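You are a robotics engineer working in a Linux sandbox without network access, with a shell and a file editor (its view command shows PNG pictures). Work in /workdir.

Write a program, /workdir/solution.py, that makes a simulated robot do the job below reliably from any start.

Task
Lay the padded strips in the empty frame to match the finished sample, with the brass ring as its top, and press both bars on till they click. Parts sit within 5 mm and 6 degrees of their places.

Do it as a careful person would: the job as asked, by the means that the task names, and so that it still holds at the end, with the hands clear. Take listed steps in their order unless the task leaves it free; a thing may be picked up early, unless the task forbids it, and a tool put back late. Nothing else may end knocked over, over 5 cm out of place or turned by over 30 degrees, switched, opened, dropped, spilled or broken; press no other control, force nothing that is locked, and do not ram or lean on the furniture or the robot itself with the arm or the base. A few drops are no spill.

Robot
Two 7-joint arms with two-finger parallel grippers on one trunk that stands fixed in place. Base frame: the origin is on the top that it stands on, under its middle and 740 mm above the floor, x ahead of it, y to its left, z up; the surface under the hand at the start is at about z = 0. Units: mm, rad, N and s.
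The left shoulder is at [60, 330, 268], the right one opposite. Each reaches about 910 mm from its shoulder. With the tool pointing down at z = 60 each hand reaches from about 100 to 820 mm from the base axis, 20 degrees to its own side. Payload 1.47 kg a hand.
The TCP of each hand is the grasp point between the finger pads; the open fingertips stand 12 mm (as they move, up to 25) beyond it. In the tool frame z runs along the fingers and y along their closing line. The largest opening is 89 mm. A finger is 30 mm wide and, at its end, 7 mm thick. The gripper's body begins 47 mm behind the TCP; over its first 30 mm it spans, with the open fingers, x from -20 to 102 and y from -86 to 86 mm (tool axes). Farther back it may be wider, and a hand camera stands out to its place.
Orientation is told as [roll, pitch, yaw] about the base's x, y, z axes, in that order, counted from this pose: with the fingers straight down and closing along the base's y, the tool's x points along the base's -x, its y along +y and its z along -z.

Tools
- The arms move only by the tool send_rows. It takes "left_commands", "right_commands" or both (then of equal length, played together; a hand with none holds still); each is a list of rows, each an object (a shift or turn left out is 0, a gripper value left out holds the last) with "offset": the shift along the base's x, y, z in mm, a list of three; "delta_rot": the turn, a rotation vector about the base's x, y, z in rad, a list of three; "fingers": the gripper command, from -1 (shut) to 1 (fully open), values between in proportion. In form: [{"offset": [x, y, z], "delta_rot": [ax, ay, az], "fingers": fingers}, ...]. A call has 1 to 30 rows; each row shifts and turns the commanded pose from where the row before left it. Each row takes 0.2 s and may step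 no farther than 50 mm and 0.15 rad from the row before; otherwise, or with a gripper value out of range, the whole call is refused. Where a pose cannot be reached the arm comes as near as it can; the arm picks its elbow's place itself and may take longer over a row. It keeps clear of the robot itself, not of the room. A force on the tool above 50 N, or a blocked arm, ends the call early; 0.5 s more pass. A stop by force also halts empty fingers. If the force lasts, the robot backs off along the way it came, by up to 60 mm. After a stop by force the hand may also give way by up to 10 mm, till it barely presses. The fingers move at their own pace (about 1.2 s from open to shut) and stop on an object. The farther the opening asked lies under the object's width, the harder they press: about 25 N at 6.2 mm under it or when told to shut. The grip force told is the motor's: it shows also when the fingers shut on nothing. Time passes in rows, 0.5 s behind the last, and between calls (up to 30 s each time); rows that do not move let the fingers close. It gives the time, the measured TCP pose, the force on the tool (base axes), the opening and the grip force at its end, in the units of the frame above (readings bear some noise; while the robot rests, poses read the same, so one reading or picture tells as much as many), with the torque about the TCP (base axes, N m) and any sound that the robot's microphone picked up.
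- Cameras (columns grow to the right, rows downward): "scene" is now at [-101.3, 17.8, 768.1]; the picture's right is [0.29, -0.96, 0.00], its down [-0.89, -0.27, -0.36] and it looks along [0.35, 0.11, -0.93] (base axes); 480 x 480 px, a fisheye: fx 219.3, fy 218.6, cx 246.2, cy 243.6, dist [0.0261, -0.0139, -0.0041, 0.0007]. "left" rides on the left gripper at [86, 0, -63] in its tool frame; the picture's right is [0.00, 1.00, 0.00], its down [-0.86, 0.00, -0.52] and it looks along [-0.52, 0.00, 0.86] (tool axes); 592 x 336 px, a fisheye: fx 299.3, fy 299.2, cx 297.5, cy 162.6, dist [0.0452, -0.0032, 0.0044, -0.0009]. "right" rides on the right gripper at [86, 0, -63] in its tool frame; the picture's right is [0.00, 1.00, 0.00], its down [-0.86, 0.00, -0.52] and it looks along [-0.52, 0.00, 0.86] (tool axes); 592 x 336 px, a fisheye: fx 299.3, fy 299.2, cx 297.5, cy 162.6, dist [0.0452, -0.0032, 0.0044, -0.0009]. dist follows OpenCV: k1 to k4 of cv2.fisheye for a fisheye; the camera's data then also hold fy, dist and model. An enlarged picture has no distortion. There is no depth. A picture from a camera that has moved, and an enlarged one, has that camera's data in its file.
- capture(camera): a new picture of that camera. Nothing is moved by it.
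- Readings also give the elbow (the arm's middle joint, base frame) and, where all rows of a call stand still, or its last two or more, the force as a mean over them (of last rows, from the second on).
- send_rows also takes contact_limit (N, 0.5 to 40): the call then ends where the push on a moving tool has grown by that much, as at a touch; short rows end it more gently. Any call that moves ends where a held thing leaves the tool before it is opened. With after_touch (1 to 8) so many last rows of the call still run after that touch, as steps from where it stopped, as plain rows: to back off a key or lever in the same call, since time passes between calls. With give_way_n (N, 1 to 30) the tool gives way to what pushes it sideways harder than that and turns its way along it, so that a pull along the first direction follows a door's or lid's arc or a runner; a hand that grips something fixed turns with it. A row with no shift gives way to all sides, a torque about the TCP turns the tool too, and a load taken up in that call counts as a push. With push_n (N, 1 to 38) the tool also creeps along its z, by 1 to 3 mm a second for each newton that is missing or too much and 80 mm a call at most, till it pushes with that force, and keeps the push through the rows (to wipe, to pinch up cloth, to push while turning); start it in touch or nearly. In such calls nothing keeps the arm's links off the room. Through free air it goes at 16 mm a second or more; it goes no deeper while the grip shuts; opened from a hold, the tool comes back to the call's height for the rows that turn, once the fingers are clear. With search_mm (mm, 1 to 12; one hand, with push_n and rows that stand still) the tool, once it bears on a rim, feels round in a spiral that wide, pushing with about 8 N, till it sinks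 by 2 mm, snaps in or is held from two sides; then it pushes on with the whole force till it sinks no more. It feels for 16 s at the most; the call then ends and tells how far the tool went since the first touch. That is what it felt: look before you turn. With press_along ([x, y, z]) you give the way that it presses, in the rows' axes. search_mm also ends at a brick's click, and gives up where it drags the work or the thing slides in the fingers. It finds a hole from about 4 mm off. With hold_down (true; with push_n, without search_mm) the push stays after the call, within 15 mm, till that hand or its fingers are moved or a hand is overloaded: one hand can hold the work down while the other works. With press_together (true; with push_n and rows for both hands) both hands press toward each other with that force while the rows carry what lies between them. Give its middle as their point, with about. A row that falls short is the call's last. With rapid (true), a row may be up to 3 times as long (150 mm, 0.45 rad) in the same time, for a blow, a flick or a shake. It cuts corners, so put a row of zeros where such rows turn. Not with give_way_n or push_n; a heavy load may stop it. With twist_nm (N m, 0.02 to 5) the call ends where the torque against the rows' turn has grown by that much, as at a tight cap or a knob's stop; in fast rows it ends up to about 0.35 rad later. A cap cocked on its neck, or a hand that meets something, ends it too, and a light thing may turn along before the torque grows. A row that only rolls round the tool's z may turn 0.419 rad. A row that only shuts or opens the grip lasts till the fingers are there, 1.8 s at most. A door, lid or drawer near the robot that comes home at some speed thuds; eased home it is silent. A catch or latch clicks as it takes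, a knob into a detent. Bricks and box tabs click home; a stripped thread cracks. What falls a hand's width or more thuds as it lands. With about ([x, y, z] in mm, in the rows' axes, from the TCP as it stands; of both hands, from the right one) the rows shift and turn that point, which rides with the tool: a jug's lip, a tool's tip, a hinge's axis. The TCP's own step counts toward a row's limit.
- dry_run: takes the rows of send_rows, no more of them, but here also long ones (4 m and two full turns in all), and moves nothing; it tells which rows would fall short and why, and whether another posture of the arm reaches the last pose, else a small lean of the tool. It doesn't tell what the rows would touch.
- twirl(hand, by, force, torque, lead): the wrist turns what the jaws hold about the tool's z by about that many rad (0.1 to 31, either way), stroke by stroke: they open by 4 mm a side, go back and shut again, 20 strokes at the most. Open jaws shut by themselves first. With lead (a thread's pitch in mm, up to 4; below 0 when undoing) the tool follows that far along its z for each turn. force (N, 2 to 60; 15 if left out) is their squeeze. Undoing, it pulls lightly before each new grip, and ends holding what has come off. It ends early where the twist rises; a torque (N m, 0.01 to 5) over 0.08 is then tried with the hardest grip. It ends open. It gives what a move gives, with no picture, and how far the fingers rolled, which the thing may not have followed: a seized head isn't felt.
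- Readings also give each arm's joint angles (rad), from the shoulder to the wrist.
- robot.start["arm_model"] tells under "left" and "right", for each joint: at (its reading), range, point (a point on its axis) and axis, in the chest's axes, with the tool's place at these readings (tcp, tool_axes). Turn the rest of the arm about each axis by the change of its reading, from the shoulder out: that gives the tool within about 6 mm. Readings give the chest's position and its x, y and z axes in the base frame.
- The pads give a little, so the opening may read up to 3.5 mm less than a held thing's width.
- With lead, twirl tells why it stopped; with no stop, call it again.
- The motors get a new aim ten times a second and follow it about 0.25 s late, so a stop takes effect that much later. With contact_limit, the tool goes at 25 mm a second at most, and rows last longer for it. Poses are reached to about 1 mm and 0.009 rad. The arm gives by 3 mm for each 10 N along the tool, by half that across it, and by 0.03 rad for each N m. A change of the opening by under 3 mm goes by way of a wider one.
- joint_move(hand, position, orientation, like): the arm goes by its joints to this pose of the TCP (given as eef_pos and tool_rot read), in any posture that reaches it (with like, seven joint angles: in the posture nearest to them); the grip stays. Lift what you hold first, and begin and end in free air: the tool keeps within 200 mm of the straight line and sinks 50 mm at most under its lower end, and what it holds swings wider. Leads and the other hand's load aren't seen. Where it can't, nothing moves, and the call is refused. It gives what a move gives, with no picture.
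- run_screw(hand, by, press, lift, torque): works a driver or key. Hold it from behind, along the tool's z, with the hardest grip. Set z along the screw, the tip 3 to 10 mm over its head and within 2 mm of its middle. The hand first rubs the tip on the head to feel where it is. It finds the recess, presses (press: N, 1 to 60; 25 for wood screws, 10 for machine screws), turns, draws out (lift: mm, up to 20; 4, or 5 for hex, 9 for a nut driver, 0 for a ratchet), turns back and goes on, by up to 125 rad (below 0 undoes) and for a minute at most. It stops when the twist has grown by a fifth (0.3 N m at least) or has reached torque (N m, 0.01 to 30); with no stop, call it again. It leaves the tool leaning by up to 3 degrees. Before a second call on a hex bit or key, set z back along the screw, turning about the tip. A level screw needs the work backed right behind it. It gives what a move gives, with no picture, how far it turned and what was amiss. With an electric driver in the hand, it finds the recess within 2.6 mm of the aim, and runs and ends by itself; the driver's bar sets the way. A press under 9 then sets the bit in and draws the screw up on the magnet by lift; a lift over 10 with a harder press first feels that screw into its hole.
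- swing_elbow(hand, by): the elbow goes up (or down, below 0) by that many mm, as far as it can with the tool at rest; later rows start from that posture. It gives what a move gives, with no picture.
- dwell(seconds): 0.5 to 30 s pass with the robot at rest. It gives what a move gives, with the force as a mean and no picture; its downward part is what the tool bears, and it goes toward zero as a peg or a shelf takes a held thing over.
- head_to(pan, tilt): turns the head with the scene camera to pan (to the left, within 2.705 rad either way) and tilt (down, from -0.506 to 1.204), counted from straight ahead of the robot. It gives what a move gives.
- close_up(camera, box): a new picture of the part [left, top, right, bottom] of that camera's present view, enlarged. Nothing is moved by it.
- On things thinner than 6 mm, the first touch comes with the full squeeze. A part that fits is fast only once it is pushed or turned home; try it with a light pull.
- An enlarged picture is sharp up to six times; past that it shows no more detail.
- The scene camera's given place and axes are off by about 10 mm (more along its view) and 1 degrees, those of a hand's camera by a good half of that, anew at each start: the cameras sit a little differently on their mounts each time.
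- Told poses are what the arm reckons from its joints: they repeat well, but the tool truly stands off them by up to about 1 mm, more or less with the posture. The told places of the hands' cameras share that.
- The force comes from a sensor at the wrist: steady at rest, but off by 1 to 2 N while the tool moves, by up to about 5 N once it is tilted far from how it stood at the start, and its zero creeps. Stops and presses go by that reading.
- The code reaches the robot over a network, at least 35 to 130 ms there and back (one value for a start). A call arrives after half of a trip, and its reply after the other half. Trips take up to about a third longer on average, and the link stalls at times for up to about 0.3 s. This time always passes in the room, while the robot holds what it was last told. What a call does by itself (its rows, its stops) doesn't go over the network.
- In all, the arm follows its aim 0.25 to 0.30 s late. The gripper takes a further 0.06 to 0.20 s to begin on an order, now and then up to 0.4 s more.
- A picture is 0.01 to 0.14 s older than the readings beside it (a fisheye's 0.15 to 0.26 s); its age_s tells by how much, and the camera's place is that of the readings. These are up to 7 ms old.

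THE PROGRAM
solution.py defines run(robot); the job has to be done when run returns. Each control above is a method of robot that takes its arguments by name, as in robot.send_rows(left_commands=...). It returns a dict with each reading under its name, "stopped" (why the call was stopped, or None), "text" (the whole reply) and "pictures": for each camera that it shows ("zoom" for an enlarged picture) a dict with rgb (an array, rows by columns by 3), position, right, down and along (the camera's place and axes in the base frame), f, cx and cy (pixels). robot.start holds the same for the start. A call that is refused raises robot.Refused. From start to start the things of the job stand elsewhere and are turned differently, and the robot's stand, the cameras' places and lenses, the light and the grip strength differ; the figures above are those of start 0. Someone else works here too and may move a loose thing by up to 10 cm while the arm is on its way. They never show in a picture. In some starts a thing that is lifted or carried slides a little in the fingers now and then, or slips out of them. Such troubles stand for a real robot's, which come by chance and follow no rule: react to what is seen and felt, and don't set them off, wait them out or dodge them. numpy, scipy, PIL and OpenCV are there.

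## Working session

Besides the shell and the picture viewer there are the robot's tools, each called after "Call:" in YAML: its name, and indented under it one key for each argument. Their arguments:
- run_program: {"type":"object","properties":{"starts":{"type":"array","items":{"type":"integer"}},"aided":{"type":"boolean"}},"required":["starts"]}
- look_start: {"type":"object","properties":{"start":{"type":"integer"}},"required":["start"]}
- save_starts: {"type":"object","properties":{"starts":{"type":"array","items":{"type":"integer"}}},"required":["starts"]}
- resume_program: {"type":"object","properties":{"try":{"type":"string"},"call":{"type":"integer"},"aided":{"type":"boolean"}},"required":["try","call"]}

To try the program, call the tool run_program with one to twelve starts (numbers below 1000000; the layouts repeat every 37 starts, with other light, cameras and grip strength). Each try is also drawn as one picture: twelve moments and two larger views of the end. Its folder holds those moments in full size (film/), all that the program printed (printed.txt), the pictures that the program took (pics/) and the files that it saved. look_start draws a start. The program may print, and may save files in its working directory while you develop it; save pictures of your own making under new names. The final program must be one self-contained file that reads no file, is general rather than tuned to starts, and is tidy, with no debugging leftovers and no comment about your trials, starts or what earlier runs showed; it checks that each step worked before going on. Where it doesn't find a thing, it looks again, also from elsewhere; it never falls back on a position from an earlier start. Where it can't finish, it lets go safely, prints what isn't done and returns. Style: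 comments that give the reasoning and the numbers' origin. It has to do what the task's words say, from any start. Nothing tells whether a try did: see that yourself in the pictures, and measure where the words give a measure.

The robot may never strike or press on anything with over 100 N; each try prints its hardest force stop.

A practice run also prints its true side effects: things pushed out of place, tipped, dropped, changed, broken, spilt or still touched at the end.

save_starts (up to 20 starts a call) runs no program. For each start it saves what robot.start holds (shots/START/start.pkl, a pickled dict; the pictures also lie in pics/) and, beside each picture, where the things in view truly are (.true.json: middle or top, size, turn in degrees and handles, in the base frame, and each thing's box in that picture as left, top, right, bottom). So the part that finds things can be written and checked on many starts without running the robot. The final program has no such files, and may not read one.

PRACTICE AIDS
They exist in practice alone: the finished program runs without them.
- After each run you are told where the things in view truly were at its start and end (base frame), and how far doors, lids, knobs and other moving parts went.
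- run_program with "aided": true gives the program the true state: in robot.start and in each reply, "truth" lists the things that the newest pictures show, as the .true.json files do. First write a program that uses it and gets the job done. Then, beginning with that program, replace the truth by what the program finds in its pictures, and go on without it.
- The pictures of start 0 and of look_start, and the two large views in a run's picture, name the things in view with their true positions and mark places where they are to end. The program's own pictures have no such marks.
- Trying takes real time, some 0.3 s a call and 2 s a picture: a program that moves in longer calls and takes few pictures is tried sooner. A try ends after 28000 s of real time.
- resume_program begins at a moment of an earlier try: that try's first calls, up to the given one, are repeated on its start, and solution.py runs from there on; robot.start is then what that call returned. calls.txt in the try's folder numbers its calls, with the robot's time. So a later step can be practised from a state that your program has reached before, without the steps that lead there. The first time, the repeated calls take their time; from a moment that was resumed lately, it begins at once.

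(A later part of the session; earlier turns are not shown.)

```bash
cd /workdir; cat src/c_see.py
```

```text
# ---------------------------------------------------------------------------- seeing

# Colours as log(R/G), log(B/G) and log G, less those of the table's wood in the same picture:
# that takes out each camera's cast and exposure. Measured on the parts' upper faces.
CLOTHS = {"red": (0.78, 0.30, -0.77), "orange": (0.61, -0.03, -0.41), "pink": (0.21, 0.36, -0.12),
          "yellow": (-0.02, -0.56, 0.10), "green": (-0.60, -0.13, -0.19),
          "teal": (-0.78, 0.29, -0.24), "blue": (-0.40, 0.71, -0.41),
          "cream": (-0.12, 0.13, 0.23), "white": (-0.19, 0.29, 0.36)}
PALETTE = {**CLOTHS, "brown": (0.08, 0.07, -0.49), "wood": (0, 0, 0), "tray": (-0.22, 0.30, -0.45)}
BACKING, SHADED_BACKING = (-0.12, 0.20, 0.0), (-0.07, 0.11)
# The two pale cloths are hardly told from the backing but by their checks, this many mm apart.
CHECKS = {"white": 5.05, "cream": 6.1}
GREY = np.array(CLOTHS["white"][:2])


def colour_cost(colour, known, shade=0.35):
    """How unlike a known colour each pixel is, as minus a log likelihood.

    Shade and glare wash a colour out toward grey and change its brightness, but keep its hue,
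    so the hue is held to most strictly.
    """
    strength = np.linalg.norm(known[:2] - GREY)
    u = (known[:2] - GREY) / strength if strength > 0.1 else unit(-GREY)
    a, b = colour[..., 0] - known[0], colour[..., 1] - known[1]
    along, across = 0.04 + 0.2 * strength, 0.025 + 0.05 * strength
    return (((a * u[0] + b * u[1]) / along) ** 2 + ((a * u[1] - b * u[0]) / across) ** 2
            + ((colour[..., 2] - known[2]) / shade) ** 2) / 2 + np.log(along * across)


def classify(colour):
    """For each name in the palette, how likely each pixel is to show that colour."""
    cost = np.stack([colour_cost(colour, known) for known in PALETTE.values()]).astype(np.float32)
    odds = np.exp(cost.min(0) - cost)
    return dict(zip(PALETTE, odds / odds.sum(0)))


def sample(image, uv):
    uv = uv.astype(np.float32)
    grid = uv if uv.ndim == 3 else uv[None]
    out = cv2.remap(image, grid[..., 0], grid[..., 1], cv2.INTER_LINEAR,
                    borderMode=cv2.BORDER_REPLICATE)
    return out if uv.ndim == 3 else out[0]


class View:
    """A picture with its camera; mount corrects where the camera is told to be."""

    def __init__(self, picture, mount=np.zeros(6)):
        self.rgb = picture["rgb"].astype(np.float32)
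        axes = np.stack([picture[k] for k in ("right", "down", "along")], 1)
        self.told = Pose(picture["position"], Rotation.from_matrix(axes).as_matrix())
        self.pose = self.told.nudged(mount)
        self.f = np.array([picture["f"], picture.get("fy", picture["f"])])
        self.centre = np.array([picture["cx"], picture["cy"]])
        self.dist = picture.get("dist")
        self.clear = np.ones(self.rgb.shape[:2], np.float32)
        self.clear[[0, 1, -2, -1]] = self.clear[:, [0, 1, -2, -1]] = 0
        # The added 6 keeps the grain of dark pixels from swamping their ratios.
        log = np.log(cv2.GaussianBlur(self.rgb, (0, 0), 0.8) + 6)
        colour = np.stack([log[..., 0] - log[..., 1], log[..., 2] - log[..., 1], log[..., 1]], -1)
        self.colour = colour - self.wood(colour[::3, ::3].reshape(-1, 3))

    @staticmethod
    def wood(pixels):
        """The wood is the commonest bright colour whose blue lacks 1.5 times what its red gains."""
        a, b, light = pixels.T
        near = (b < -0.15) & (b > -0.55) & (np.abs(a + 0.65 * b) < 0.08) & (light > 4.4)
        wood = np.array([0.2, -0.3, 4.9], np.float32)
        for _ in range(3):
            if near.sum() > 100:
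                wood = np.median(pixels[near], 0)
            near = (np.hypot(a - wood[0], b - wood[1]) < 0.07) & (light > 4.4)
        return wood

    def project(self, points, pose=None):
        pose = pose or self.pose
        q = (points - pose.p) @ pose.R
        if self.dist is None:
            return self.centre + self.f * q[..., :2] / np.maximum(q[..., 2:], 1)
        r = np.hypot(q[..., 0], q[..., 1]) + 1e-9
        angle = np.arctan2(r, q[..., 2])
        bent = angle * np.polyval([*self.dist[::-1], 1], angle ** 2)
        return self.centre + self.f * q[..., :2] * (bent / r)[..., None]

    def shows(self, uv):
        return sample(self.clear, uv) > 0.9

    def pixels_per_mm(self, point):
        return self.f[0] / np.linalg.norm(point - self.pose.p)

    def covered(self, points):
        """The pixels that a convex body with these points covers."""
        mask = np.zeros(self.clear.shape, np.uint8)
        points = points[unit(points - self.pose.p) @ self.pose.R[:, 2] > 0.15]
        if len(points) > 2:
            cv2.fillConvexPoly(mask, cv2.convexHull(self.project(points).round().astype(np.int32)), 1)
        return mask > 0

    def block(self, points):
        """Leaves out what a convex body with these points hides."""
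        self.clear = np.where(self.covered(points), np.float32(0), self.clear)

    def block_box(self, pose, low, high):
        self.block(pose(box_points(low, high, 5)))

    def block_balls(self, centres, radii):
        for centre, radius in zip(centres, radii):
            # The balls right at the camera stand for its own mount, which it doesn't see.
            if np.linalg.norm(centre - self.pose.p) > radius + 60:
                self.block(centre + radius * BALL)

    def edges(self, like, uv, normal, reach):
        """Along each normal, the point within reach pixels where like falls from 1 to 0.

        Gives these points and how clear each fall is. The colours say which edge it is; the
        picture's own slope there says where it is, to a part of a pixel.
        """
        t = np.arange(-np.ceil(reach) - 5, np.ceil(reach) + 5.01, 0.5)
        line = uv[:, None] + t[None, :, None] * normal[:, None]
        aside = (normal[:, ::-1] * (1, -1))[:, None]
        total = np.cumsum(np.mean([sample(like, line + k * aside) for k in (-1.5, 0, 1.5)], 0), 1)
        rgb = np.mean([sample(self.rgb, line + k * aside) for k in (-1.5, 0, 1.5)], 0)
        i = np.arange(10, len(t) - 10)
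        fall = (total[:, i - 1] - total[:, i - 9] - total[:, i + 8] + total[:, i]) / 8
        best = (fall * (1 - 0.3 * (t[i] / reach) ** 2)).argmax(1)
        rows = np.arange(len(uv))
        around = rgb[rows[:, None], i[best][:, None] + np.arange(-5, 6)]
        slope = np.linalg.norm(around[:, 2:] - around[:, :-2], axis=-1)
        slope = np.maximum(slope - 0.5 * slope.max(1, keepdims=True), 0) + 1e-6
        found = t[i[best]] + 0.5 * slope @ np.arange(-4, 5) / slope.sum(1)
        return uv + found[:, None] * normal, fall[rows, best]


class Edges:
    """Points on a body's edges, matched with where one view shows those edges."""

    def __init__(self, view, like, pose, points, along, inward, reach):
        uv = view.project(pose(points))
        normal = unit(view.project(pose(points + 0.1 * along)) - uv)[:, ::-1] * (1, -1)
        inside = view.project(pose(points + 0.1 * inward)) - uv
        normal *= -np.sign((inside * normal).sum(1))[:, None]
        shown = view.shows(uv - 3 * normal) & view.shows(uv + 3 * normal)
        self.view, self.tried = view, points[shown]
        found, clear = view.edges(like, uv, normal, reach)
        good = shown & (clear > 0.3)
        self.points, self.found, self.normal = points[good], found[good], normal[good]

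    def misses(self, pose, camera=None, stretch=1.0):
        uv = self.view.project(pose(self.points * (stretch, 1, 1)), camera)
        return ((uv - self.found) * self.normal).sum(1)

    def support(self, pose, camera=None, stretch=1.0):
        """The share of the edges in view that were found about where the body has them."""
        allowed = max(1.5, 0.8 * self.view.pixels_per_mm(pose.p))
        close = np.exp(-(self.misses(pose, camera, stretch) / allowed) ** 2)
        return close.sum() / max(len(self.tried), 6)


def backing_stands_out(part, eye):
    return eye[2] < part.waist and not part.is_bar and part.colour not in CHECKS


def silhouette(part, eye):
    """The edges that bound a part's coloured faces as seen from eye, in its own axes.

    Gives points on them, their directions, directions into the colour, and the whole outline.
    """
    vertices = np.vstack([part.body, part.foot]) if part.is_bar else part.body
    rays = vertices - eye
    w = unit(-eye)
    u = unit(np.cross(w, np.eye(3)[np.abs(w).argmin()]))
    flat = np.stack([rays @ u, rays @ np.cross(w, u)], 1) / np.maximum(rays @ w, 1)[:, None]
    order = cv2.convexHull(flat.astype(np.float32) * 1e3, returnPoints=False).ravel()
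    hull, in_body = vertices[order], order < len(part.body)
    # A line from a bar's cap to its stem only spans the step between them.
    sides = [(a, b, -(a + b)) for a, b, real in
             zip(hull, np.roll(hull, 1, 0), in_body == np.roll(in_body, 1)) if real]
    if backing_stands_out(part, eye):
        # The grey backing is in view: the colour ends at its near edges, not at the pad's far ones.
        sides = [s for s in sides if max(s[0][2], s[1][2]) > part.waist + 3.1]
        x, y, z = part.foot[-1]
        for s in (1, -1):
            if s * eye[0] > x or not sides:
                sides.append((np.array([s * x, -y, z]), np.array([s * x, y, z]), s * X + Z))
            if s * eye[1] > y:
                sides.append((np.array([-x, s * y, z]), np.array([x, s * y, z]), s * Y + Z))
    rows = []
    for a, b, inward in sides:
        # Ends are short but alone tell the place along the part, so they are sampled closer.
        length = np.linalg.norm(b - a)
        count = int(min(length / 2, 6 + length / 8) + 0.4)
        rows += [(a + (b - a) * (k + 0.5) / count, (b - a) / length, unit(inward))
                 for k in range(count)]
    outline = np.concatenate([np.linspace(a, b, 6) for a, b in zip(hull, np.roll(hull, -1, 0))])
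    return (*np.reshape(rows or [(X, Y, Z)], (-1, 3, 3)).transpose(1, 0, 2), outline)


def own_share(colours, own, other):
    """For each of the colours, its share among the own pixels against that among the others."""
    shape = np.array([64, 64, 32])
    bins = np.clip((colours + (1.2, 1.2, 2.4)) / (0.04, 0.04, 0.13), 0, shape - 1)
    bins = np.ravel_multi_index(bins.astype(int).T, shape)

    def share(weights):
        count = np.bincount(bins, weights, shape.prod()).astype(np.float32).reshape(shape)
        return gaussian_filter(count / (count.sum() + 10), 0.75, truncate=3).ravel()[bins]

    own, other = share(own), share(other)
    return own / (own + other + 2e-5)


def own_colours(view, part, pose):
    """How much each pixel looks like the inside of the part's outline rather than its surround."""
    eye = pose.inv()(view.pose.p)
    inside = np.zeros(view.clear.shape, np.uint8)
    cv2.fillPoly(inside, [view.project(pose(silhouette(part, eye)[3])).round().astype(np.int32)], 1)
    if backing_stands_out(part, eye):
        inside[view.covered(pose(box_points(part.foot[0], part.foot[-1], 5)))] = 0
    band = max(5.0, 9 * view.pixels_per_mm(pose.p))
    away = cv2.distanceTransform(1 - inside, cv2.DIST_L2, 3)
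    near = away < 2 * band + 8
    own, other = cv2.erode(inside, np.ones((3, 3))), (away > 1.5) & (away < band)
    like = np.zeros(inside.shape, np.float32)
    like[near] = own_share(view.colour[near], (own * view.clear)[near], (other * view.clear)[near])
    return like


@dataclass
class Fit:
    pose: Pose
    length: float = 0.0
    score: float = 0.0      # the share of the part's outline or area that the views bear out
    ends: tuple = (0, 0)    # for each end, the share that is found; -1 where no view shows it


def fit_part(views, part, guess, spread, reaches, stretch=1e-4):
    """Fits the part's outline to the views, looking within each of reaches (mm) in turn.

    spread tells how far it may shift along and turn about its own axes from guess, and
    stretch by what share its length may differ.
    """
    def match(view, pose, reach):
        points, along, inward, _ = silhouette(part, pose.inv()(view.pose.p))
        pixels = max(2.0, reach * view.pixels_per_mm(pose.p))
        return Edges(view, own_colours(view, part, pose), pose, points, along, inward, pixels)

    x = np.zeros(7)
    for reach in reaches:
        matches = [match(view, guess.nudged(x[:6]), reach) for view in views]
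        if sum(len(m.points) for m in matches) < 10:
            return Fit(guess)
        x = solve(lambda y: np.concatenate([m.misses(guess.nudged(y[:6]), stretch=1 + y[6])
                                            for m in matches]), x, (*spread, stretch))
    pose = guess.nudged(x[:6])
    score = np.mean([m.support(pose, None, 1 + x[6]) for m in matches])
    # End faces lie in shade, so they are found less exactly; 4 mm still tells parts apart.
    matches, ends = [match(view, pose, 4) for view in views], []
    for side in (1, -1):
        counts = [[(side * points[:, 0] > part.half[0] - 3.2).sum() for points in (m.points, m.tried)]
                  for m in matches]
        ends.append(max([found / tried for found, tried in counts if tried >= 5], default=-1))
    return Fit(pose, part.size[0] * (1 + x[6]), score, ends)


def levelled(views, part, fit, grounds):
    """The fit held to lying flat at one of these heights, where it nearly says so already.

    An outline tells little about how a part is rolled, and the pads don't quite square it.
    A bar's is the less sure, as its stem can't be told from the shadow under its cap.
    """
    pose = fit.pose
    own_up = max([X, -X] + [roll[2] for roll in part.rolls], key=lambda up: up @ pose.R[2])
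    up, normal = np.abs(own_up).argmax(), pose.R @ own_up
    roll, height = (0.32, 6) if part.is_bar else (0.22, 4.5)
    # With one end on a tray it would rise by the tray's height or more over its length.
    rise = 0 if up == 0 else abs(pose.R[2, 0]) * part.size[0]
    if normal[2] < np.cos(roll) or rise > 0.55 * TRAY:
        return fit
    R, upward = Rotation.align_vectors([Z], [normal])[0].as_matrix() @ pose.R, np.arange(3) == up
    spread = (*np.where(upward, 0.2, 3), *np.where(upward, 0.05, 0.002))
    best = (0.7 * fit.score, fit)
    for guess in (part.resting(*pose.p[:2], R, ground) for ground in grounds):
        if abs(guess.p[2] - pose.p[2]) < height:
            flat = fit_part(views, part, guess, spread, (2.5, 1.5))
            flat.pose.p[2] = guess.p[2]
            best = max(best, (flat.score, flat), key=lambda b: b[0])
    return best[1]


class Patch:
    """What some views show of a part's colour near a level guess, taken as an area.

    Edges are exact, but a shadow or a tray's rim passes for one. An area is not so easily
    mistaken, so it finds the part and its length, and the edges only finish the fit.
    """

    def __init__(self, views, part, guess):
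        self.views, self.part, self.guess = views, part, guess
        self.maps = [np.dstack([self.likeness(view), view.clear]) for view in views]
        self.random = np.random.default_rng(0)

    def likeness(self, view):
        """From 1 to -1, how much each pixel looks like what has the part's colour near the guess."""
        part, guess = self.part, self.guess
        inner, outer, near = (view.covered(guess(box_points(-part.half - by, part.half + by, 5)))
                              for by in ((4, 4, 0), (25, 20, 0), (45, 30, 0)))
        named = classify(view.colour[near])
        # A strip that fell may show its grey backing.
        pale = kind(part) == "white" or (part.fell and not part.is_bar)
        own = sum(named[name] for name in {part.colour, *CHECKS} if pale or name == part.colour)
        own, clear = own * inner[near], view.clear[near]
        like = np.full(near.shape, -1, np.float32)
        like[near] = 2 * own_share(view.colour[near], own * clear, (outer[near] - own) * clear) - 1
        # What is hidden speaks against it a little, so that a fit ends where the view does.
        like[view.clear == 0] = -0.1
        return cv2.GaussianBlur(like, (0, 0), 0.5 * view.pixels_per_mm(guess.p))

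    def weigh(self, p, R, length):
        """For many poses and lengths: the area that agrees, that in view, and the agreement in that."""
        p, R, stretch = (a.astype(np.float32) for a in (p, R, length[:, None] / self.part.size[0]))
        sums = 0
        for view, image in zip(self.views, self.maps):
            points, normals, _ = self.part.skin
            facing = (unit((view.pose.p - p[0]) @ R[0] - points) * normals).sum(1) > -0.25
            points, normals, areas = (a[facing] for a in self.part.skin)
            areas = areas * np.where(np.abs(normals[:, 0]) > 0.7, 1, stretch)
            points = points * np.where(X > 0, stretch, 1)[:, None] @ R.transpose(0, 2, 1) + p[:, None]
            normals, rays = normals @ R.transpose(0, 2, 1), view.pose.p.astype(np.float32) - points
            # Areas count as they show in the picture, or coming nearer would cost nothing.
            areas = (areas * np.maximum((unit(rays) * normals).sum(-1), 0)
                     * ((view.pose.p[2] - self.guess.p[2]) / rays[..., 2]) ** 2)
            like, clear = np.moveaxis(sample(image, view.project(points)), -1, 0)
            # The top must have the colour; a side may lie in deep shade or be the backing.
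            must = np.clip((normals[..., 2] - 0.3) / 0.55, 0.1, 1)
            terms = [np.maximum(like, like * must), clear * must, clear * must * like]
            sums = sums + (areas * terms).sum(-1)
        return sums

    def climb(self, fit, spread, rounds):
        """Improves a fit by drawing ever closer round the best quarter of 48 random changes.

        spread is that of the shifts and turns in level axes, and of the length.
        """
        level, mean, scatter = fit.pose.level().R, np.zeros(7), 0.5 * np.eye(7)

        def changed(x):
            x = x * spread
            return (fit.pose.p + x[:, :3] @ level.T,
                    Rotation.from_rotvec(x[:, 3:6] @ level.T).as_matrix() @ fit.pose.R,
                    np.maximum(fit.length + x[:, 6], 10))

        weights = np.log(12.5 / np.arange(1, 13))
        weights /= weights.sum()
        area = self.weigh(*changed(mean[None]))[1, 0] + 1
        for _ in range(rounds):
            z = self.random.standard_normal((24, 7))
            x = mean + np.vstack([0 * z[:1], z, -z]) @ np.linalg.cholesky(scatter).T
            value = self.weigh(*changed(x))[0] / area - 0.003 * (x ** 2).sum(1)
            steps = x[np.argsort(-value)[:12]] - mean
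            mean = mean + weights @ steps
            scatter = 0.25 * scatter + 0.75 * (steps.T * weights) @ steps + 1e-9 * np.eye(7)
        p, R, length = changed(mean[None])
        agreeing, in_view, agreement = self.weigh(p, R, length)[:, 0]
        return agreeing, Fit(Pose(p[0], R[0]), length[0], agreement / (in_view + 1))

    def fit(self, length):
        """The part's best pose and length; its height and slope too, given two views."""
        part, lever = self.part, max(self.part.half[0], 25)
        shapes = [np.eye(3)]
        if part.size[0] < 40:
            # So short a piece shows its direction poorly, and may as well stand on an edge.
            shapes += [turn(Y, np.pi / 2)] * (part.fell or part.is_square)
            shapes = [turn(Z, k * np.pi / 4) @ R for R in shapes for k in range(4)]
        starts = [Fit(self.guess @ Pose(R=R), length) for R in shapes]
        # The next strip is 20 mm longer, but a square has only the one length.
        slack = not part.is_square
        fit = max((self.climb(start, (8, 5, 0, 0, 0, 6 / lever, 12 * slack), 6) for start in starts),
                  key=lambda found: found[0])[1]
        depth = len(self.views) > 1
        fit = self.climb(fit, (5, 4, 7 * depth, 0, 6 / lever * depth, 3 / lever, 8 * slack), 12)[1]
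        # An end counts as seen where a view shows what lies just beyond it.
        beyond = box_points((fit.length / 2 + 2, -4, 4), (fit.length / 2 + 8, 4, 4))
        seen = [any(view.shows(view.project(fit.pose(beyond * (side, 1, 1)))).all()
                    for view in self.views) for side in (1, -1)]
        fit.ends, hidden = np.where(seen, 1, -1), max(0, part.size[0] - fit.length) * (not all(seen))
        fit.pose = fit.pose @ Pose(X * hidden * (fit.ends[1] - fit.ends[0]) / 4)
        fit.length += hidden
        return fit


def face(view, part, pose, side):
    """The colours along the middle of the padded face (side 1) or of the backing (-1), in steps
    of a millimetre, and which of them the view shows."""
    along = np.arange(4 - part.half[0], part.half[0] - 4)
    grid = np.stack(np.broadcast_arrays(along[:, None], np.arange(-3, 4), side * part.half[2]), -1)
    uv = view.project(pose(grid))
    return sample(view.colour, uv).mean(1), view.shows(uv).all(1)


def checks(part, colours, shown):
    """How far the brightness along a face swings at the pale cloth's period, and at others."""
    light = (colours[:, 2] - gaussian_filter(colours[:, 2], 3)) * shown
    periods = np.arange(3, 12, 0.04)
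    waves = np.abs(np.exp(2j * np.pi * np.arange(len(light)) / periods[:, None]) @ light)
    waves *= 2 / max(shown.sum(), 1)
    return waves[np.abs(periods / CHECKS[part.colour] - 1) < 0.04].max(), np.median(waves)


def top_agrees(view, part, pose):
    """The share of an upright part's top that looks as it should."""
    colours, shown = face(view, part, pose, 1)
    # Brightness says little here, as the hand casts its shadow.
    own, backing, wood = (colour_cost(colours, known, shade=3.0)
                          for known in (PALETTE[part.colour], BACKING, PALETTE["wood"]))
    if part.colour not in CHECKS:
        return shown @ (1.0 * (own < np.minimum(backing, wood) + 1)) / max(shown.sum(), 1)
    # Checks stand 4 to 10 times over the other periods; mere grain stays under 3.
    peak, others = checks(part, colours, shown)
    return (shown @ (1.0 * (np.minimum(own, backing) < wood + 1)) / max(shown.sum(), 1)
            * np.interp(peak / (others + 1e-9), (2.5, 4), (0.5, 1)))


def backing_odds(view, part, pose):
    """How much likelier it is that the face where this pose has the backing is that than cloth."""
    eye = pose.inv()(view.pose.p)
    colours, shown = face(view, part, pose, -1)
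    if part.is_bar or -eye[2] - part.half[2] < 0.2 * np.hypot(*eye[1:]) or shown.mean() < 0.4:
        return 1.0
    on_top = pose.R[2, 2] < -0.75
    if part.colour in CHECKS:
        # The backing swings by under 0.6 %, cloth by 1 to 2 %; on a shaded side often by less.
        return (3.0 if on_top else 1.2) / (1 + (checks(part, colours, shown)[0] / 0.006) ** 2)
    # The share of the way from the backing's colour to the cloth's.
    plain = BACKING[:2] if on_top else SHADED_BACKING
    way = np.subtract(PALETTE[part.colour][:2], plain)
    tint = (np.median(colours[shown, :2], 0) - plain) @ way / (way @ way)
    return 10 ** np.interp(tint, (0.05, 0.35), (1, -1))


def fit_lying(views, part, patch, grounds):
    """From a patch's pose, the best fit of the edges among the four ways that it can be rolled."""
    # A patch is put about a millimetre too high, as the shaded foot of a side hardly counts.
    top = patch.p[2] - 1.2 + part.half @ np.abs(patch.R[2])
    spread, found = (3, 2, 2.5, 0.15, 2.5 / max(part.half[0], 25), 0.04), []
    for R in (patch.R @ roll for roll in part.rolls):
        # Most parts lie upright, and only one that fell can lie upside down.
        belief = 1.0 if R[2, 2] > 0.75 else 0.75 if part.fell else 0.5 * (R[2, 2] > -0.75)
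        belief *= 3 ** (R[:2, 2] @ part.facing) if part.felt in (None, part.width(R)) else 0.03
        if belief:
            guess = Pose((*patch.p[:2], top - part.below(-R)), R)
            fit = fit_part(views, part, guess, spread, (3, 2, 1.5), 0.03)
            # Nothing lies under the table.
            fit.pose.p[2] = max(fit.pose.p[2], part.below(fit.pose.R))
            fit = levelled(views, part, fit, grounds)
            odds = np.prod([backing_odds(view, part, fit.pose) for view in views])
            found.append((belief * odds * fit.score ** 2, fit))
            note("   way", fit.pose, belief=belief, odds=odds, o=fit.score)
    return max(found, key=lambda f: f[0])[1]
```

```bash
cd /workdir; sed -n 1,520p src/e_job.py
```

```text
# ---------------------------------------------------------------------------- the job

DEPTH = 5.5       # how far the tips reach down a strip's sides; it drops that far when let go
ASIDE = 3.5       # how far off its place a strip is lowered: more than all errors together
OVERRUN = 0.4     # how far past its place it is slid, which closes up the ones before it
DEEP = 10.0       # the same for a part that is to be tipped: loosened, it still stays between them
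TIPPED = 0.65     # how far it is tipped in the hand; the lower finger then just clears the table
SWEEP = 24.0      # the level stroke with which the upper finger rolls it the rest of the way
HOVER = 112.0     # from this height the hand's camera sees all four rails
SNAP = 1.5        # how far a bar sinks as it clicks, felt with the fingertips
DIP = 8.0         # in a tight gap, how much lower one end is held than the middle
STEPS = 24        # allowed for one part; it needs two, and two more each time it is put down
TOP = FLOOR + HIGH
LEANS = (0, 0.3, -0.3, 0.45, -0.45, 0.6, -0.6, 0.85, -0.85)   # of a hand, to get past the robot


@dataclass
class Grasp:
    arm: Arm
    part: Part
    tool: Pose
    held: Pose      # the part in the tool's axes
    width: float    # of the part between the fingers
    opening: float  # of the fingers on their way down
    direct: bool    # held like this, the part can go straight to its place
    slid: bool = False    # it may hang lower or more aslant than held says
    tries: int = 0        # how often it has set out for its place in this hold


def load_of(part, held):
    """A held part as balls in the tool's axes."""
    radius = part.half[2] + 2
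    ends = held([(radius - 2 - part.half[0], 0, 0), (part.half[0] + 2 - radius, 0, 0)])
    return chain(*ends, radius)


def near_any(point, places):
    return any(np.linalg.norm((point - place)[:2]) < 28 for place in places)


def lifted(tool, by):
    """Drawn back along the fingers."""
    return tool.shifted(-by * tool.R[:, 2])


class Job:
    def __init__(self, robot):
        self.robot, self.readings, self.furniture = robot, dict(robot.start), []
        self.arms = [Arm(robot, hand, self.readings, self.furniture) for hand in HANDS]
        self.arms[0].other, self.arms[1].other = self.arms[::-1]
        self.scene_mount = np.zeros(6)
        self.frame = self.sample = self.lay = self.chart = self.holding = None
        self.parts, self.ready = [], False

    # ------------------------------------------------------------------------ finding things

    def scene(self, box=None):
        if box is None:
            return View(self.robot.capture(camera="scene")["pictures"]["scene"], self.scene_mount)
        reply = self.robot.close_up(camera="scene", box=[int(np.clip(v, 0, 480)) for v in box])
        return View(reply["pictures"]["zoom"], self.scene_mount)

    def block_sample(self, view):
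        view.block_box(self.sample, (-130, -150, -50), (130, 150, 20))

    def read_the_sample(self):
        """Looks up the pattern, enlarged so that its seams show."""
        for pan in (0.0, 0.3, -0.3):
            # At this tilt the picture's middle rows hold the whole table and the easel.
            self.robot.head_to(pan=pan, tilt=1.1)
            self.robot.dwell(seconds=0.5)
            u, v = find_sample(self.scene())
            found = read_sample(self.scene((u - 45, v - 45, u + 45, v + 45)))
            if found:
                break
        else:
            raise Trouble("the sample can't be made out")
        if pan:
            self.robot.head_to(pan=0.0, tilt=1.1)
            self.robot.dwell(seconds=0.5)
        self.sample, self.lay, colours = found
        self.parts = []
        for n, x, y, length, along_x in cabin():
            along = self.lay @ (X if along_x else Y)
            slot = Pose(self.lay @ (x, y, FLOOR + HIGH / 2), np.array([along, np.cross(Z, along), Z]).T)
            self.parts.append(Part(colours[n], (length, WIDE if n else SQUARE, HIGH), slot))
        for side in (1, -1):
            self.parts.append(Part("brown", BAR, Pose((0, side * PEG_ACROSS, RAIL + BAR[2] / 2))))

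    def survey(self):
        """Charts the table from the scene camera, with both arms out of the way."""
        for arm in self.arms:
            arm.park()
        views = [self.scene(box) for box in ((50, 135, 260, 345), (146, 120, 346, 320),
                                             (232, 135, 442, 345))]
        body = np.vstack([POLE] + [arm.body() for arm in self.arms])
        for view in views:
            view.block_balls(body[:, :3], body[:, 3] + 8)
            self.block_sample(view)
        self.chart = Chart(views, (-40, -1020), (820, 1020))
        # The easel: the leaning sample with all behind it, and the ledge that it stands on.
        foot = Pose.flat(*self.sample.p[:2], 0, np.arctan2(*self.sample.R[1::-1, 0]))
        self.furniture[:] = self.chart.find_walls() + [
            (self.sample, (-118, -125, -200), (118, 145, 8)), (foot, (-105, -75, 0), (105, 150, 35))]

    def calibrate(self, arm):
        """Finds the hand camera's true place, and with it the frame's; then feels for the felt."""
        for _ in range(3):
            bearing = np.arctan2(*(self.frame.p - arm.shoulder)[1::-1])
            views, turns = [], (0.5, 1.7, 2.9, 4.1, 5.5)
            for k, psi in enumerate(turns):
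                z = (215, 150)[k % 2]
                # The camera's axis leans 0.55 rad back toward the tool.
                poses = [Pose.flat(*self.frame.p[:2], z, bearing + psi + more)
                         @ Pose(X * (CAMERA[0] - 0.42 * (z + 50)), DOWN) for more in (0, 0.25, -0.25)]
                poses = [p.shifted(-back * turn(Z, bearing) @ X) for back in (0, 50, 100) for p in poses]
                good = np.flatnonzero(arm.feasible(poses, arm.opening)[1] > 10)
                if len(good):
                    arm.travel(poses[good[0]])
                    views.append(arm.look())
                    if len(views) == 1:
                        self.spot_frame(views[0])
            found = len(views) >= 3 and fit_mount(views, self.frame)
            if found:
                arm.mount, self.frame = found
                break
            self.survey()
            self.spot_frame(self.chart)
        else:
            raise Trouble(f"the {arm.hand} hand's views of the frame don't agree")
        R = turn(Z, -0.3) @ straight_down(arm.pose)
        poses = [Pose(self.frame.p + (FLOOR + fingertip(0)) * Z + back * turn(Z, bearing) @ X, R)
                 for back in (0, -60, 60)]
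        good = np.flatnonzero(arm.feasible(poses, 0)[1] > 5)
        if len(good):
            touch = poses[good[0]]
            arm.travel(lifted(touch, 70))
            arm.move(lifted(touch, 10), opening=0)
            arm.grip(0)
            if not arm.feel(lifted(touch, -4), 2.5, step=1.5):
                arm.tip_error = np.clip(arm.pose.p[2] - touch.p[2], -2.5, 2.5)
            arm.move(lifted(touch, 90), opening=34)

    def spot_frame(self, source):
        """Finds the frame roughly in a chart or a view, wherever it lies there."""
        if isinstance(source, View):
            self.block_sample(source)
            source = Chart([source], self.frame.p[:2] - 260, self.frame.p[:2] + 260)
        found = source.find_frame()
        if found is None:
            return False
        frame, ring_seen = found
        if not ring_seen:
            if self.frame is None:
                return False
            quarters = np.round(wrap(self.frame.yaw - frame.yaw) / (np.pi / 2))
            frame = slid(frame, (0, 0, quarters * np.pi / 2))
        self.frame = frame
        return True

    def check_frame(self, arm, view):
        """Measures the frame anew: sliding strips in shifts it, and someone may have moved it."""
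        covered = [np.sign(p.slot.p[1]) for p in self.parts if p.is_bar and p.done]
        found = fit_frame(view, self.frame, covered)
        if found is None:
            poses = [arm.pose.shifted((0, 0, up)) for up in (120, 70)]
            for pose, gap in zip(poses, arm.feasible(poses, arm.opening)[1]):
                if gap > 5:
                    arm.move(pose)
                    self.spot_frame(arm.look())
                    break
            return False
        self.frame = found
        return True

    def blobs(self, chart, colour):
        """The chart's patches of a colour that may be loose parts."""
        allowed = self.free_table(chart.points)
        if colour == "brown":
            allowed &= (~chart.within(self.frame, np.array([OUTER, OUTER]), 9)
                        | chart.within(self.frame, np.array([INNER, INNER]), -12))
        if colour == "yellow":
            allowed &= ~chart.within(self.frame @ Pose(Y * RING), np.array([17, 17]))
        for part in self.parts:
            if part.done and kind(part) == colour:
                allowed &= ~chart.within(self.frame @ part.slot, part.half, 7)
        # A strip that fell may show its grey backing.
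        turned_over = colour not in ("white", "brown") and any(
            part.fell and not part.done and kind(part) == colour for part in self.parts)
        return chart.blobs(colour, allowed) + (self.blobs(chart, "white") if turned_over else [])

    def assign(self, chart, parts):
        """Gives these parts the chart's patches that suit their lengths and are no other's."""
        for colour in {kind(part) for part in parts}:
            wanted = [part for part in parts if kind(part) == colour]
            others = [p for p in self.parts if kind(p) == colour and p.pose and p not in wanted]
            blobs = [b for b in self.blobs(chart, colour)
                     if not near_any(b.pose.p, [p.pose.p for p in others if not p.done])]
            # The further columns stand for not being seen: a misfit of 30 mm is as likely.
            cost = np.hstack([np.full((len(wanted), len(blobs)), 99.0), np.full((len(wanted),) * 2, 30.0)])
            for (i, part), (j, blob) in itertools.product(enumerate(wanted), enumerate(blobs)):
                short = part.size[0] - blob.length
                if not near_any(blob.pose.p, part.mirages):
                    cost[i, j] = 12 + short / 10 if blob.cut and short > 12 else abs(short)
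            for i, j in zip(*linear_sum_assignment(cost)):
                if j < len(blobs):
                    wanted[i].pose = Pose(blobs[j].pose.p * (1, 1, 0) + 13 * Z, blobs[j].pose.R)

    def resurvey(self):
        """Finds all loose parts anew; those out of the scene camera's sight keep their places."""
        self.survey()
        loose = [p for p in self.parts if not p.done and (
            p.pose is None or self.chart.seen[self.chart.within(Pose(p.pose.p), p.half)].all())]
        for part in loose:
            part.pose = None
        self.assign(self.chart, loose)

    def search(self, part):
        """Takes a few wide views with the hands, first of what the scene camera can't see."""
        points = self.chart.points[::8, ::8]
        # The parts are laid out for both hands to reach, round the frame.
        likely = np.where(self.chart.seen[::8, ::8], 0.05, 1.0) * self.free_table(points)
        likely *= np.exp(-(np.linalg.norm(points - self.frame.p, axis=-1) / 600) ** 4)
        poses = [Pose.flat(x, y, 250, yaw) @ Pose(R=DOWN) for x, y, yaw in itertools.product(
            range(100, 700, 110), range(-690, 700, 115), np.arange(8) * np.pi / 4)]
        sights = np.array([in_sight(pose, points) for pose in poses])
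        free = np.array([arm.feasible(poses, arm.opening)[1] > 15 for arm in self.arms])
        for _ in range(5):
            worth = (sights * likely * part.searched).sum((1, 2)) * free
            # The arm that is down already is preferred, as a change of arms takes long.
            worth *= [[0.5 if arm.parked else 1] for arm in self.arms]
            k, i = np.unravel_index(worth.argmax(), worth.shape)
            part.searched = part.searched * np.where(sights[i], 0.5, 1)
            self.arms[k].travel(poses[i])
            view, middle = self.view_for(part, self.arms[k]), poses[i].p[:2]
            part.searched *= np.where(sights[i] & view.shows(view.project(points)), 0.05, 1)
            self.assign(Chart([view], middle - 340, middle + 340),
                        [p for p in self.left_over() if p.pose is None])
            if part.pose:
                return
        # It may have been passed over after all; those places get another and milder look.
        part.mirages.clear()
        part.doubts += 1
        raise Trouble(f"{part} is nowhere to be seen")

    def view_for(self, part, arm):
        """A hand's view without the sample and the laid strips that could be taken for the part."""
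        view = arm.look()
        self.block_sample(view)
        for other in self.parts:
            if other.done and kind(other) == kind(part):
                view.block_box(self.frame @ other.slot, -other.half - 2, other.half + 2)
        return view

    def look_at(self, part, margin=20.0, opposite=None):
        """A view of the part and that much round it: if it can be had, close, aslant and broadside.

        Broadside, a long strip fits into the picture and shows which of its sides is cloth.
        Each view is taken from a new place, as glare or a shadow may have spoilt the last.
        """
        level, half = part.footprint()
        points = level(box_points(-(half + margin) * (1, 1, 0), (half + margin) * (1, 1, 0), 5))
        # How high the tool stands; how far the camera is behind and beside the part, by its height.
        z, slant, side, yaw = np.array(list(itertools.product(
            (115, 170, 250), (0.5, 0.25, 0.7), (0, 0.45, -0.45), np.arange(16) * np.pi / 8))).T
        height = z - CAMERA[2] - HIGH
        places = np.stack([CAMERA[0] - slant * height, side * height, z], 1)
        poses = [Pose.flat(*level.p[:2], 0, level.yaw + a) @ Pose(p, DOWN) for a, p in zip(yaw, places)]
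        eyes = np.array([pose(CAMERA) for pose in poses])
        across = level.inv()(eyes)[:, 1] / height
        if opposite is None:
            across = np.abs(across)
        else:
            across *= -np.sign(level.inv()(opposite.pose.p)[1])
        liking = (25 * np.mean([in_sight(pose, points) for pose in poses], 1) - z / 60
                  + 10 * np.minimum(across, 0.45) - 3 * np.abs(slant - 0.5) - 2 * np.abs(side))
        for eye in part.eyes:
            liking -= 3 * np.exp(-((eyes - eye) ** 2).sum(1) / 70 ** 2)
        grasp, ways = self.best_grasp(part), []
        for arm in self.arms:
            q, gaps = arm.feasible(poses, arm.opening)
            effort = np.abs(q - arm.q).max(1) / 2 + 3 * (grasp is not None and grasp.arm is not arm)
            ways += [(effort[i] - liking[i], arm.hand, i, arm) for i in np.flatnonzero(gaps > 10)]
        if not ways:
            raise self.mirage(part, f"no hand can look at {part}")
        *_, i, arm = min(ways)
        part.eyes.append(eyes[i])
        note("look", arm.hand, z=z[i], slant=slant[i], side=side[i], across=across[i])
        arm.travel(poses[i])
        return self.view_for(part, arm)

    def in_frame(self, point):
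        return np.abs(self.frame.inv()(point)[:2]).max() < OUTER + 10

    def guesses(self, part, view):
        """Level poses and lengths to start from: the last known, and the view's patches."""
        around, eye = part.pose.p[:2], view.pose.p
        yield part.pose.level(), part.size[0]
        for blob in self.blobs(Chart([view], around - 240, around + 240), kind(part)):
            short, fell_in = part.size[0] - blob.length, self.in_frame(blob.pose.p)
            if short > -60 and (short < 45 or blob.cut or fell_in):
                # Its middle is half-way up a tray's step, or else it fell on the strips in the frame.
                for z in (13, 33)[:1 + fell_in]:
                    place = eye + (blob.pose.p - eye) * (eye[2] - z - 3) / (eye[2] - Chart.HEIGHT)
                    yield Pose(place - 3 * Z, blob.pose.R), blob.length

    def locate(self, part, view):
        """Finds the part in a hand's view near where it was last seen, telling it by its length."""
        fits = [Patch([view], part, guess).fit(length) for guess, length in self.guesses(part, view)]
        note("locate", part, *[(fmt(f.pose), fmt(f.length), fmt(f.score), min(f.ends)) for f in fits])
        # Parts bear out 0.7 of their area or more.
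        fits = [fit for fit in fits if fit.score > max(0.4, 0.6 - 0.07 * part.doubts)
                and not near_any(fit.pose.p, part.mirages)]
        # One view doesn't tell the height, which leaves the length open by up to 10 mm.
        suiting = [fit for fit in fits if abs(fit.length - part.size[0]) < 12 + 4 * part.doubts]
        if suiting:
            part.pose = max(suiting, key=lambda fit: (
                fit.score + 0.15 * min(fit.ends) - abs(fit.length - part.size[0]) / 50
                - np.linalg.norm(fit.pose.p - part.pose.p) / 500)).pose
            return True
        for fit in fits:
            if near_any(fit.pose.p, [part.pose.p]) and min(fit.ends) > 0:
                self.exchange(part, fit)
        return False

    def exchange(self, part, fit):
        """Where what was taken for the part is another strip of its colour, the two change places."""
        for other in self.left_over():
            if other is not part and kind(other) == kind(part) and abs(other.size[0] - fit.length) < 8:
                part.mirages.append(fit.pose.p)
                elsewhere = other.pose and not near_any(other.pose.p, part.mirages)
                part.pose = other.pose if elsewhere else None
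                other.pose, other.mirages = fit.pose, []
                raise Trouble(f"what was taken for {part} is {other}")

    def find(self, part):
        """Looks ever more widely until a hand's view shows the part; gives that view."""
        if part.pose is None:
            self.resurvey()
        if part.pose is None:
            self.search(part)
        # Someone may have moved it by up to 100 mm.
        for margin in (20, 100):
            view = self.look_at(part, margin)
            if self.locate(part, view):
                return view
        raise self.mirage(part, f"{part} isn't where it seemed to be")

    @staticmethod
    def mirage(part, why):
        """Gives up the part's place, so that it is next looked for elsewhere."""
        part.mirages.append(part.pose.p)
        part.pose = None
        return Trouble(why)

    def measure(self, part):
        """Finds just how the part lies, and tells whether both its ends were seen."""
        views = [self.find(part)]
        grasp, guess = self.best_grasp(part), part.pose.level()
        # The view from just over the grasp is the most exact; after doubts others are tried too.
        if grasp and part.doubts % 3 < 2:
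            self.approach(grasp, part)
            views.append(self.view_for(part, grasp.arm))
        else:
            views.append(self.look_at(part, opposite=views[0]))
        grounds = (0, FLOOR, RAIL, TOP) if self.in_frame(part.pose.p) else (0, TRAY)
        while True:
            patch = Patch(views, part, guess).fit(part.size[0])
            fit = fit_lying(views, part, patch.pose, grounds)
            note("fit", part, fit.pose, q=patch.score, L=patch.length, o=fit.score, e=patch.ends, truth=true_of(part, fit.pose))
            dump("fit", views, part, guess)
            if min(patch.score, fit.score + 0.2) < max(0.4, 0.6 - 0.05 * part.doubts):
                part.doubts += 1
                raise Trouble(f"the views of {part} don't agree")
            part.pose, misfit = fit.pose, abs(patch.length - part.size[0])
            if len(views) > 2 or (upright(fit.pose) and min(patch.ends) > 0 and misfit < 6):
                break
            # A look from the other side shows a hidden end, and which side is the backing.
            views.append(self.look_at(part, opposite=views[0]))
        if misfit > 9:
            self.exchange(part, patch)
        if misfit > 9 + 3 * part.doubts:
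            raise self.mirage(part, f"what was taken for {part} is {patch.length:.0f} mm long")
        return min(patch.ends) > 0 and misfit < 9

    # ------------------------------------------------------------------------ taking and moving

    def slot_tools(self, part, held):
        """The tool's poses with the part in its place, either way round."""
        return [self.frame @ part.slot @ Pose(R=turn(Z, a)) @ held.inv() for a in (0, np.pi)]

    def overlooks(self, tool):
        """Poses turned like tool whose camera stands just inside the frame's nearest rail."""
        R = straight_down(tool)
        middle = self.frame.p + 32 * R[:, 0] + HOVER * Z
        toward = (tool.p - middle) * (1, 1, 0)
        return [Pose(middle + share * toward, R) for share in (0, 0.4, 0.8)]

    def way_in(self, arm, part, held):
        """A pose to look at the frame from and the pose that lays the part, or None."""
        ways = []
        for tool in self.slot_tools(part, held):
            # The same hand must reach where it presses the part afterward.
            presses = [Pose(tool.p + tool.R[:, 0] * (held.p[0] + along), tool.R)
                       for along in (0, PEG_ALONG, -PEG_ALONG)[:3 if part.is_bar else 1]]
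            poses = self.overlooks(tool) + [tool, lifted(tool, 40)] + presses
            q, gaps = arm.feasible(poses, part.size[1] + 8, NO_LOAD)
            for i in range(3):
                if min(gaps[3:].min(), gaps[i] - 5) > 0:
                    cost = np.abs(q[i] - arm.q).max() + i + max(0, 25 - gaps[3]) / 10
                    ways.append((cost, poses[i], tool))
        return min(ways, key=lambda way: way[0])[1:] if ways else None

    @staticmethod
    def holds(part, pose, skew):
        """The ways to take the part from above with the fingers turned by skew, and their costs.

        Each is a grasp that has no arm yet.
        """
        up = np.abs(pose.R[2]).argmax()
        # A part that isn't upright is taken by its face and backing, so that it can be tipped.
        ways = [(pose, 1 if up == 2 else 2)]
        if up == 2 and part.is_square:
            ways.append((pose @ Pose.flat(0, 0, 0, np.pi / 2), 1))
        elif upright(pose) and part.size[0] < 75:
            ways.append((pose, 0))
        # A bar's hard cap must lie wholly between the pads or, upside down, well under the tips.
        depth = CAP + 2 if part.is_bar and up == 2 else DEPTH if upright(pose) else DEEP
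        # 5 mm at each finger; where they didn't get down, on the part or beside it, less or more.
        room = (10, 7, 14)[len(part.failed) % 3]
        for (pose, closing), flip in itertools.product(ways, (1, -1)):
            z, y = pose.R[:, up] * np.sign(pose.R[2, up]), flip * pose.R[:, closing]
            top = Pose(pose.p + z * part.half[up], np.array([np.cross(y, z), y, z]).T)
            half, width = part.half[3 - up - closing], part.width(pose.R) if closing else part.size[0]
            opening = room + min(width / np.cos(skew) + 30 * np.tan(skew),
                                 width * np.cos(skew) + 2 * half * np.sin(skew))
            # The camera sees 68 mm along a held part on its own side; the end must show.
            best = min(0, 68 - half)
            offsets = {best, *(s * max(0, half - 14) for s in (-1, -0.6, -0.3, 0.3, 0.6, 1))}
            for offset, lean, twist in itertools.product(offsets, LEANS, {skew, -skew}):
                square, tool = (lifted(top @ Pose((offset, 0, -depth), turn(Z, a) @ turn(Y, lean) @ DOWN),
                                       fingertip(width)) for a in (0, twist))
                plain = (lean == skew == 0 and closing == 1 and upright(pose)
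                         and -0.3 * half <= offset - best <= (half < 50) * 0.3 * half)
                # Fingers that shut askew turn the part square to them, more or less.
                yield (abs(offset - best) / 15 + abs(lean) * 10 + 2 * (closing == 0),
                       Grasp(None, part, tool, square.inv() @ pose, width, min(opening, 89), plain, skew > 0))

    def crowding(self, part, tools, openings):
        """For each of the hand's poses, a cost of coming near other parts, or too near the table."""
        near = [(p.pose, -p.half, p.half) for p in self.parts if p.pose and p is not part]
        balls = np.array([np.column_stack([tool(hand[:, :3]), hand[:, 3]])
                          for tool, hand in zip(tools, map(hand_balls, openings))])
        return (2 * np.maximum(0, 4 - box_gaps(balls, near))
                + 100 * ((balls[..., 2] - balls[..., 3]).min(1) < 2))

    def best_grasp(self, part, pose=None, skews=(0, 0.3, 0.6)):
        """The best way to take the part as it lies, or None; askew only if no other is left."""
        costs, grasps = zip(*self.holds(part, pose or part.pose, skews[0]))
        tools, ranked = [g.tool for g in grasps], []
        costs = costs + self.crowding(part, tools, [g.opening for g in grasps])
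        for arm in self.arms:
            q, gaps = arm.feasible(tools + [lifted(t, 45) for t in tools], grasps[0].opening, NO_LOAD)
            gaps = gaps.reshape(2, -1).min(0)
            for i in np.flatnonzero(gaps > 0):
                failed = sum(g.arm is arm and np.linalg.norm(g.tool.p - tools[i].p) < 15
                             and np.trace(g.tool.R.T @ tools[i].R) > 2.96 for g in part.failed)
                ranked.append((costs[i] + 20 * failed + np.abs(q[i] - arm.q).max() + 2 * arm.parked
                               + np.interp(gaps[i], (0, 3, 20), (20, 4, 0)), arm, grasps[i]))
        # Putting it down to take it anew is worth a cost of 25.
        best = (80, None)
        for cost, arm, grasp in sorted(ranked, key=lambda r: r[0]):
            if cost >= best[0]:
                break
            direct = grasp.direct and self.way_in(arm, part, grasp.held) is not None
            if cost + 25 * (not direct) < best[0]:
                best = (cost + 25 * (not direct),
                        replace(grasp, arm=arm, direct=direct, tool=lifted(grasp.tool, arm.tip_error),
                                held=grasp.held.shifted(Z * arm.tip_error)))
        return self.best_grasp(part, pose, skews[1:]) if best[1] is None and skews[1:] else best[1]

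    def take(self, part):
        """Grips the part and lifts it clear, unless it lies close enough to its place to be pushed."""
        whole = self.measure(part)
        grasp, near_home = self.best_grasp(part), self.nearly_home(part)
        if grasp is None or (len(part.failed) > 2 and not near_home):
            self.shove(part)
            return
        # With an end hidden it could be the other strip of its colour: it's put out in the open.
        arm, grasp.direct = grasp.arm, grasp.direct and whole
        self.approach(grasp, part)
        if near_home:
            if not part.is_bar:
                self.push_home(arm, part)
            self.press_home(arm, part, arm.clicks)
            return
        if not arm.feel(grasp.tool):
            part.failed.append(grasp)
            raise Trouble(f"the fingers didn't get down beside {part}")
        arm.settle(grasp.tool, 0.6)
        arm.grip(0)
        note("grip", arm.hand, arm.pose, want=grasp.tool.p, width=arm.opening, direct=grasp.direct, skew=grasp.slid)
        # The opening reads about 0.2 mm under the size, so it tells a strip's width from its height.
        gripped, part.felt = arm.opening, None
        if abs(gripped + 0.2 - grasp.width) > (1.0 if grasp.width < 21 else 2.0):
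            part.misgrips += 1
            if (part.misgrips < 2 and not grasp.slid) or gripped < STEM - 2:
                part.felt = next((w for w in map(part.width, part.rolls) if abs(gripped + 0.2 - w) < 0.5), None)
                arm.grip(grasp.opening)
                raise Trouble(f"the fingers shut to {gripped:.1f} mm on {part}")
            # It lies aslant, then. On bare table it will come to lie on one of its faces.
            grasp.width, grasp.slid, grasp.direct = gripped, True, False
        part.misgrips = 0
        # The pads have put it midway between them.
        held = arm.pose.inv() @ grasp.tool @ grasp.held
        grasp.held = Pose(held.p * (1, 0, 1), grasp.held.R)
        arm.load = load_of(part, grasp.held)
        self.holding = grasp
```

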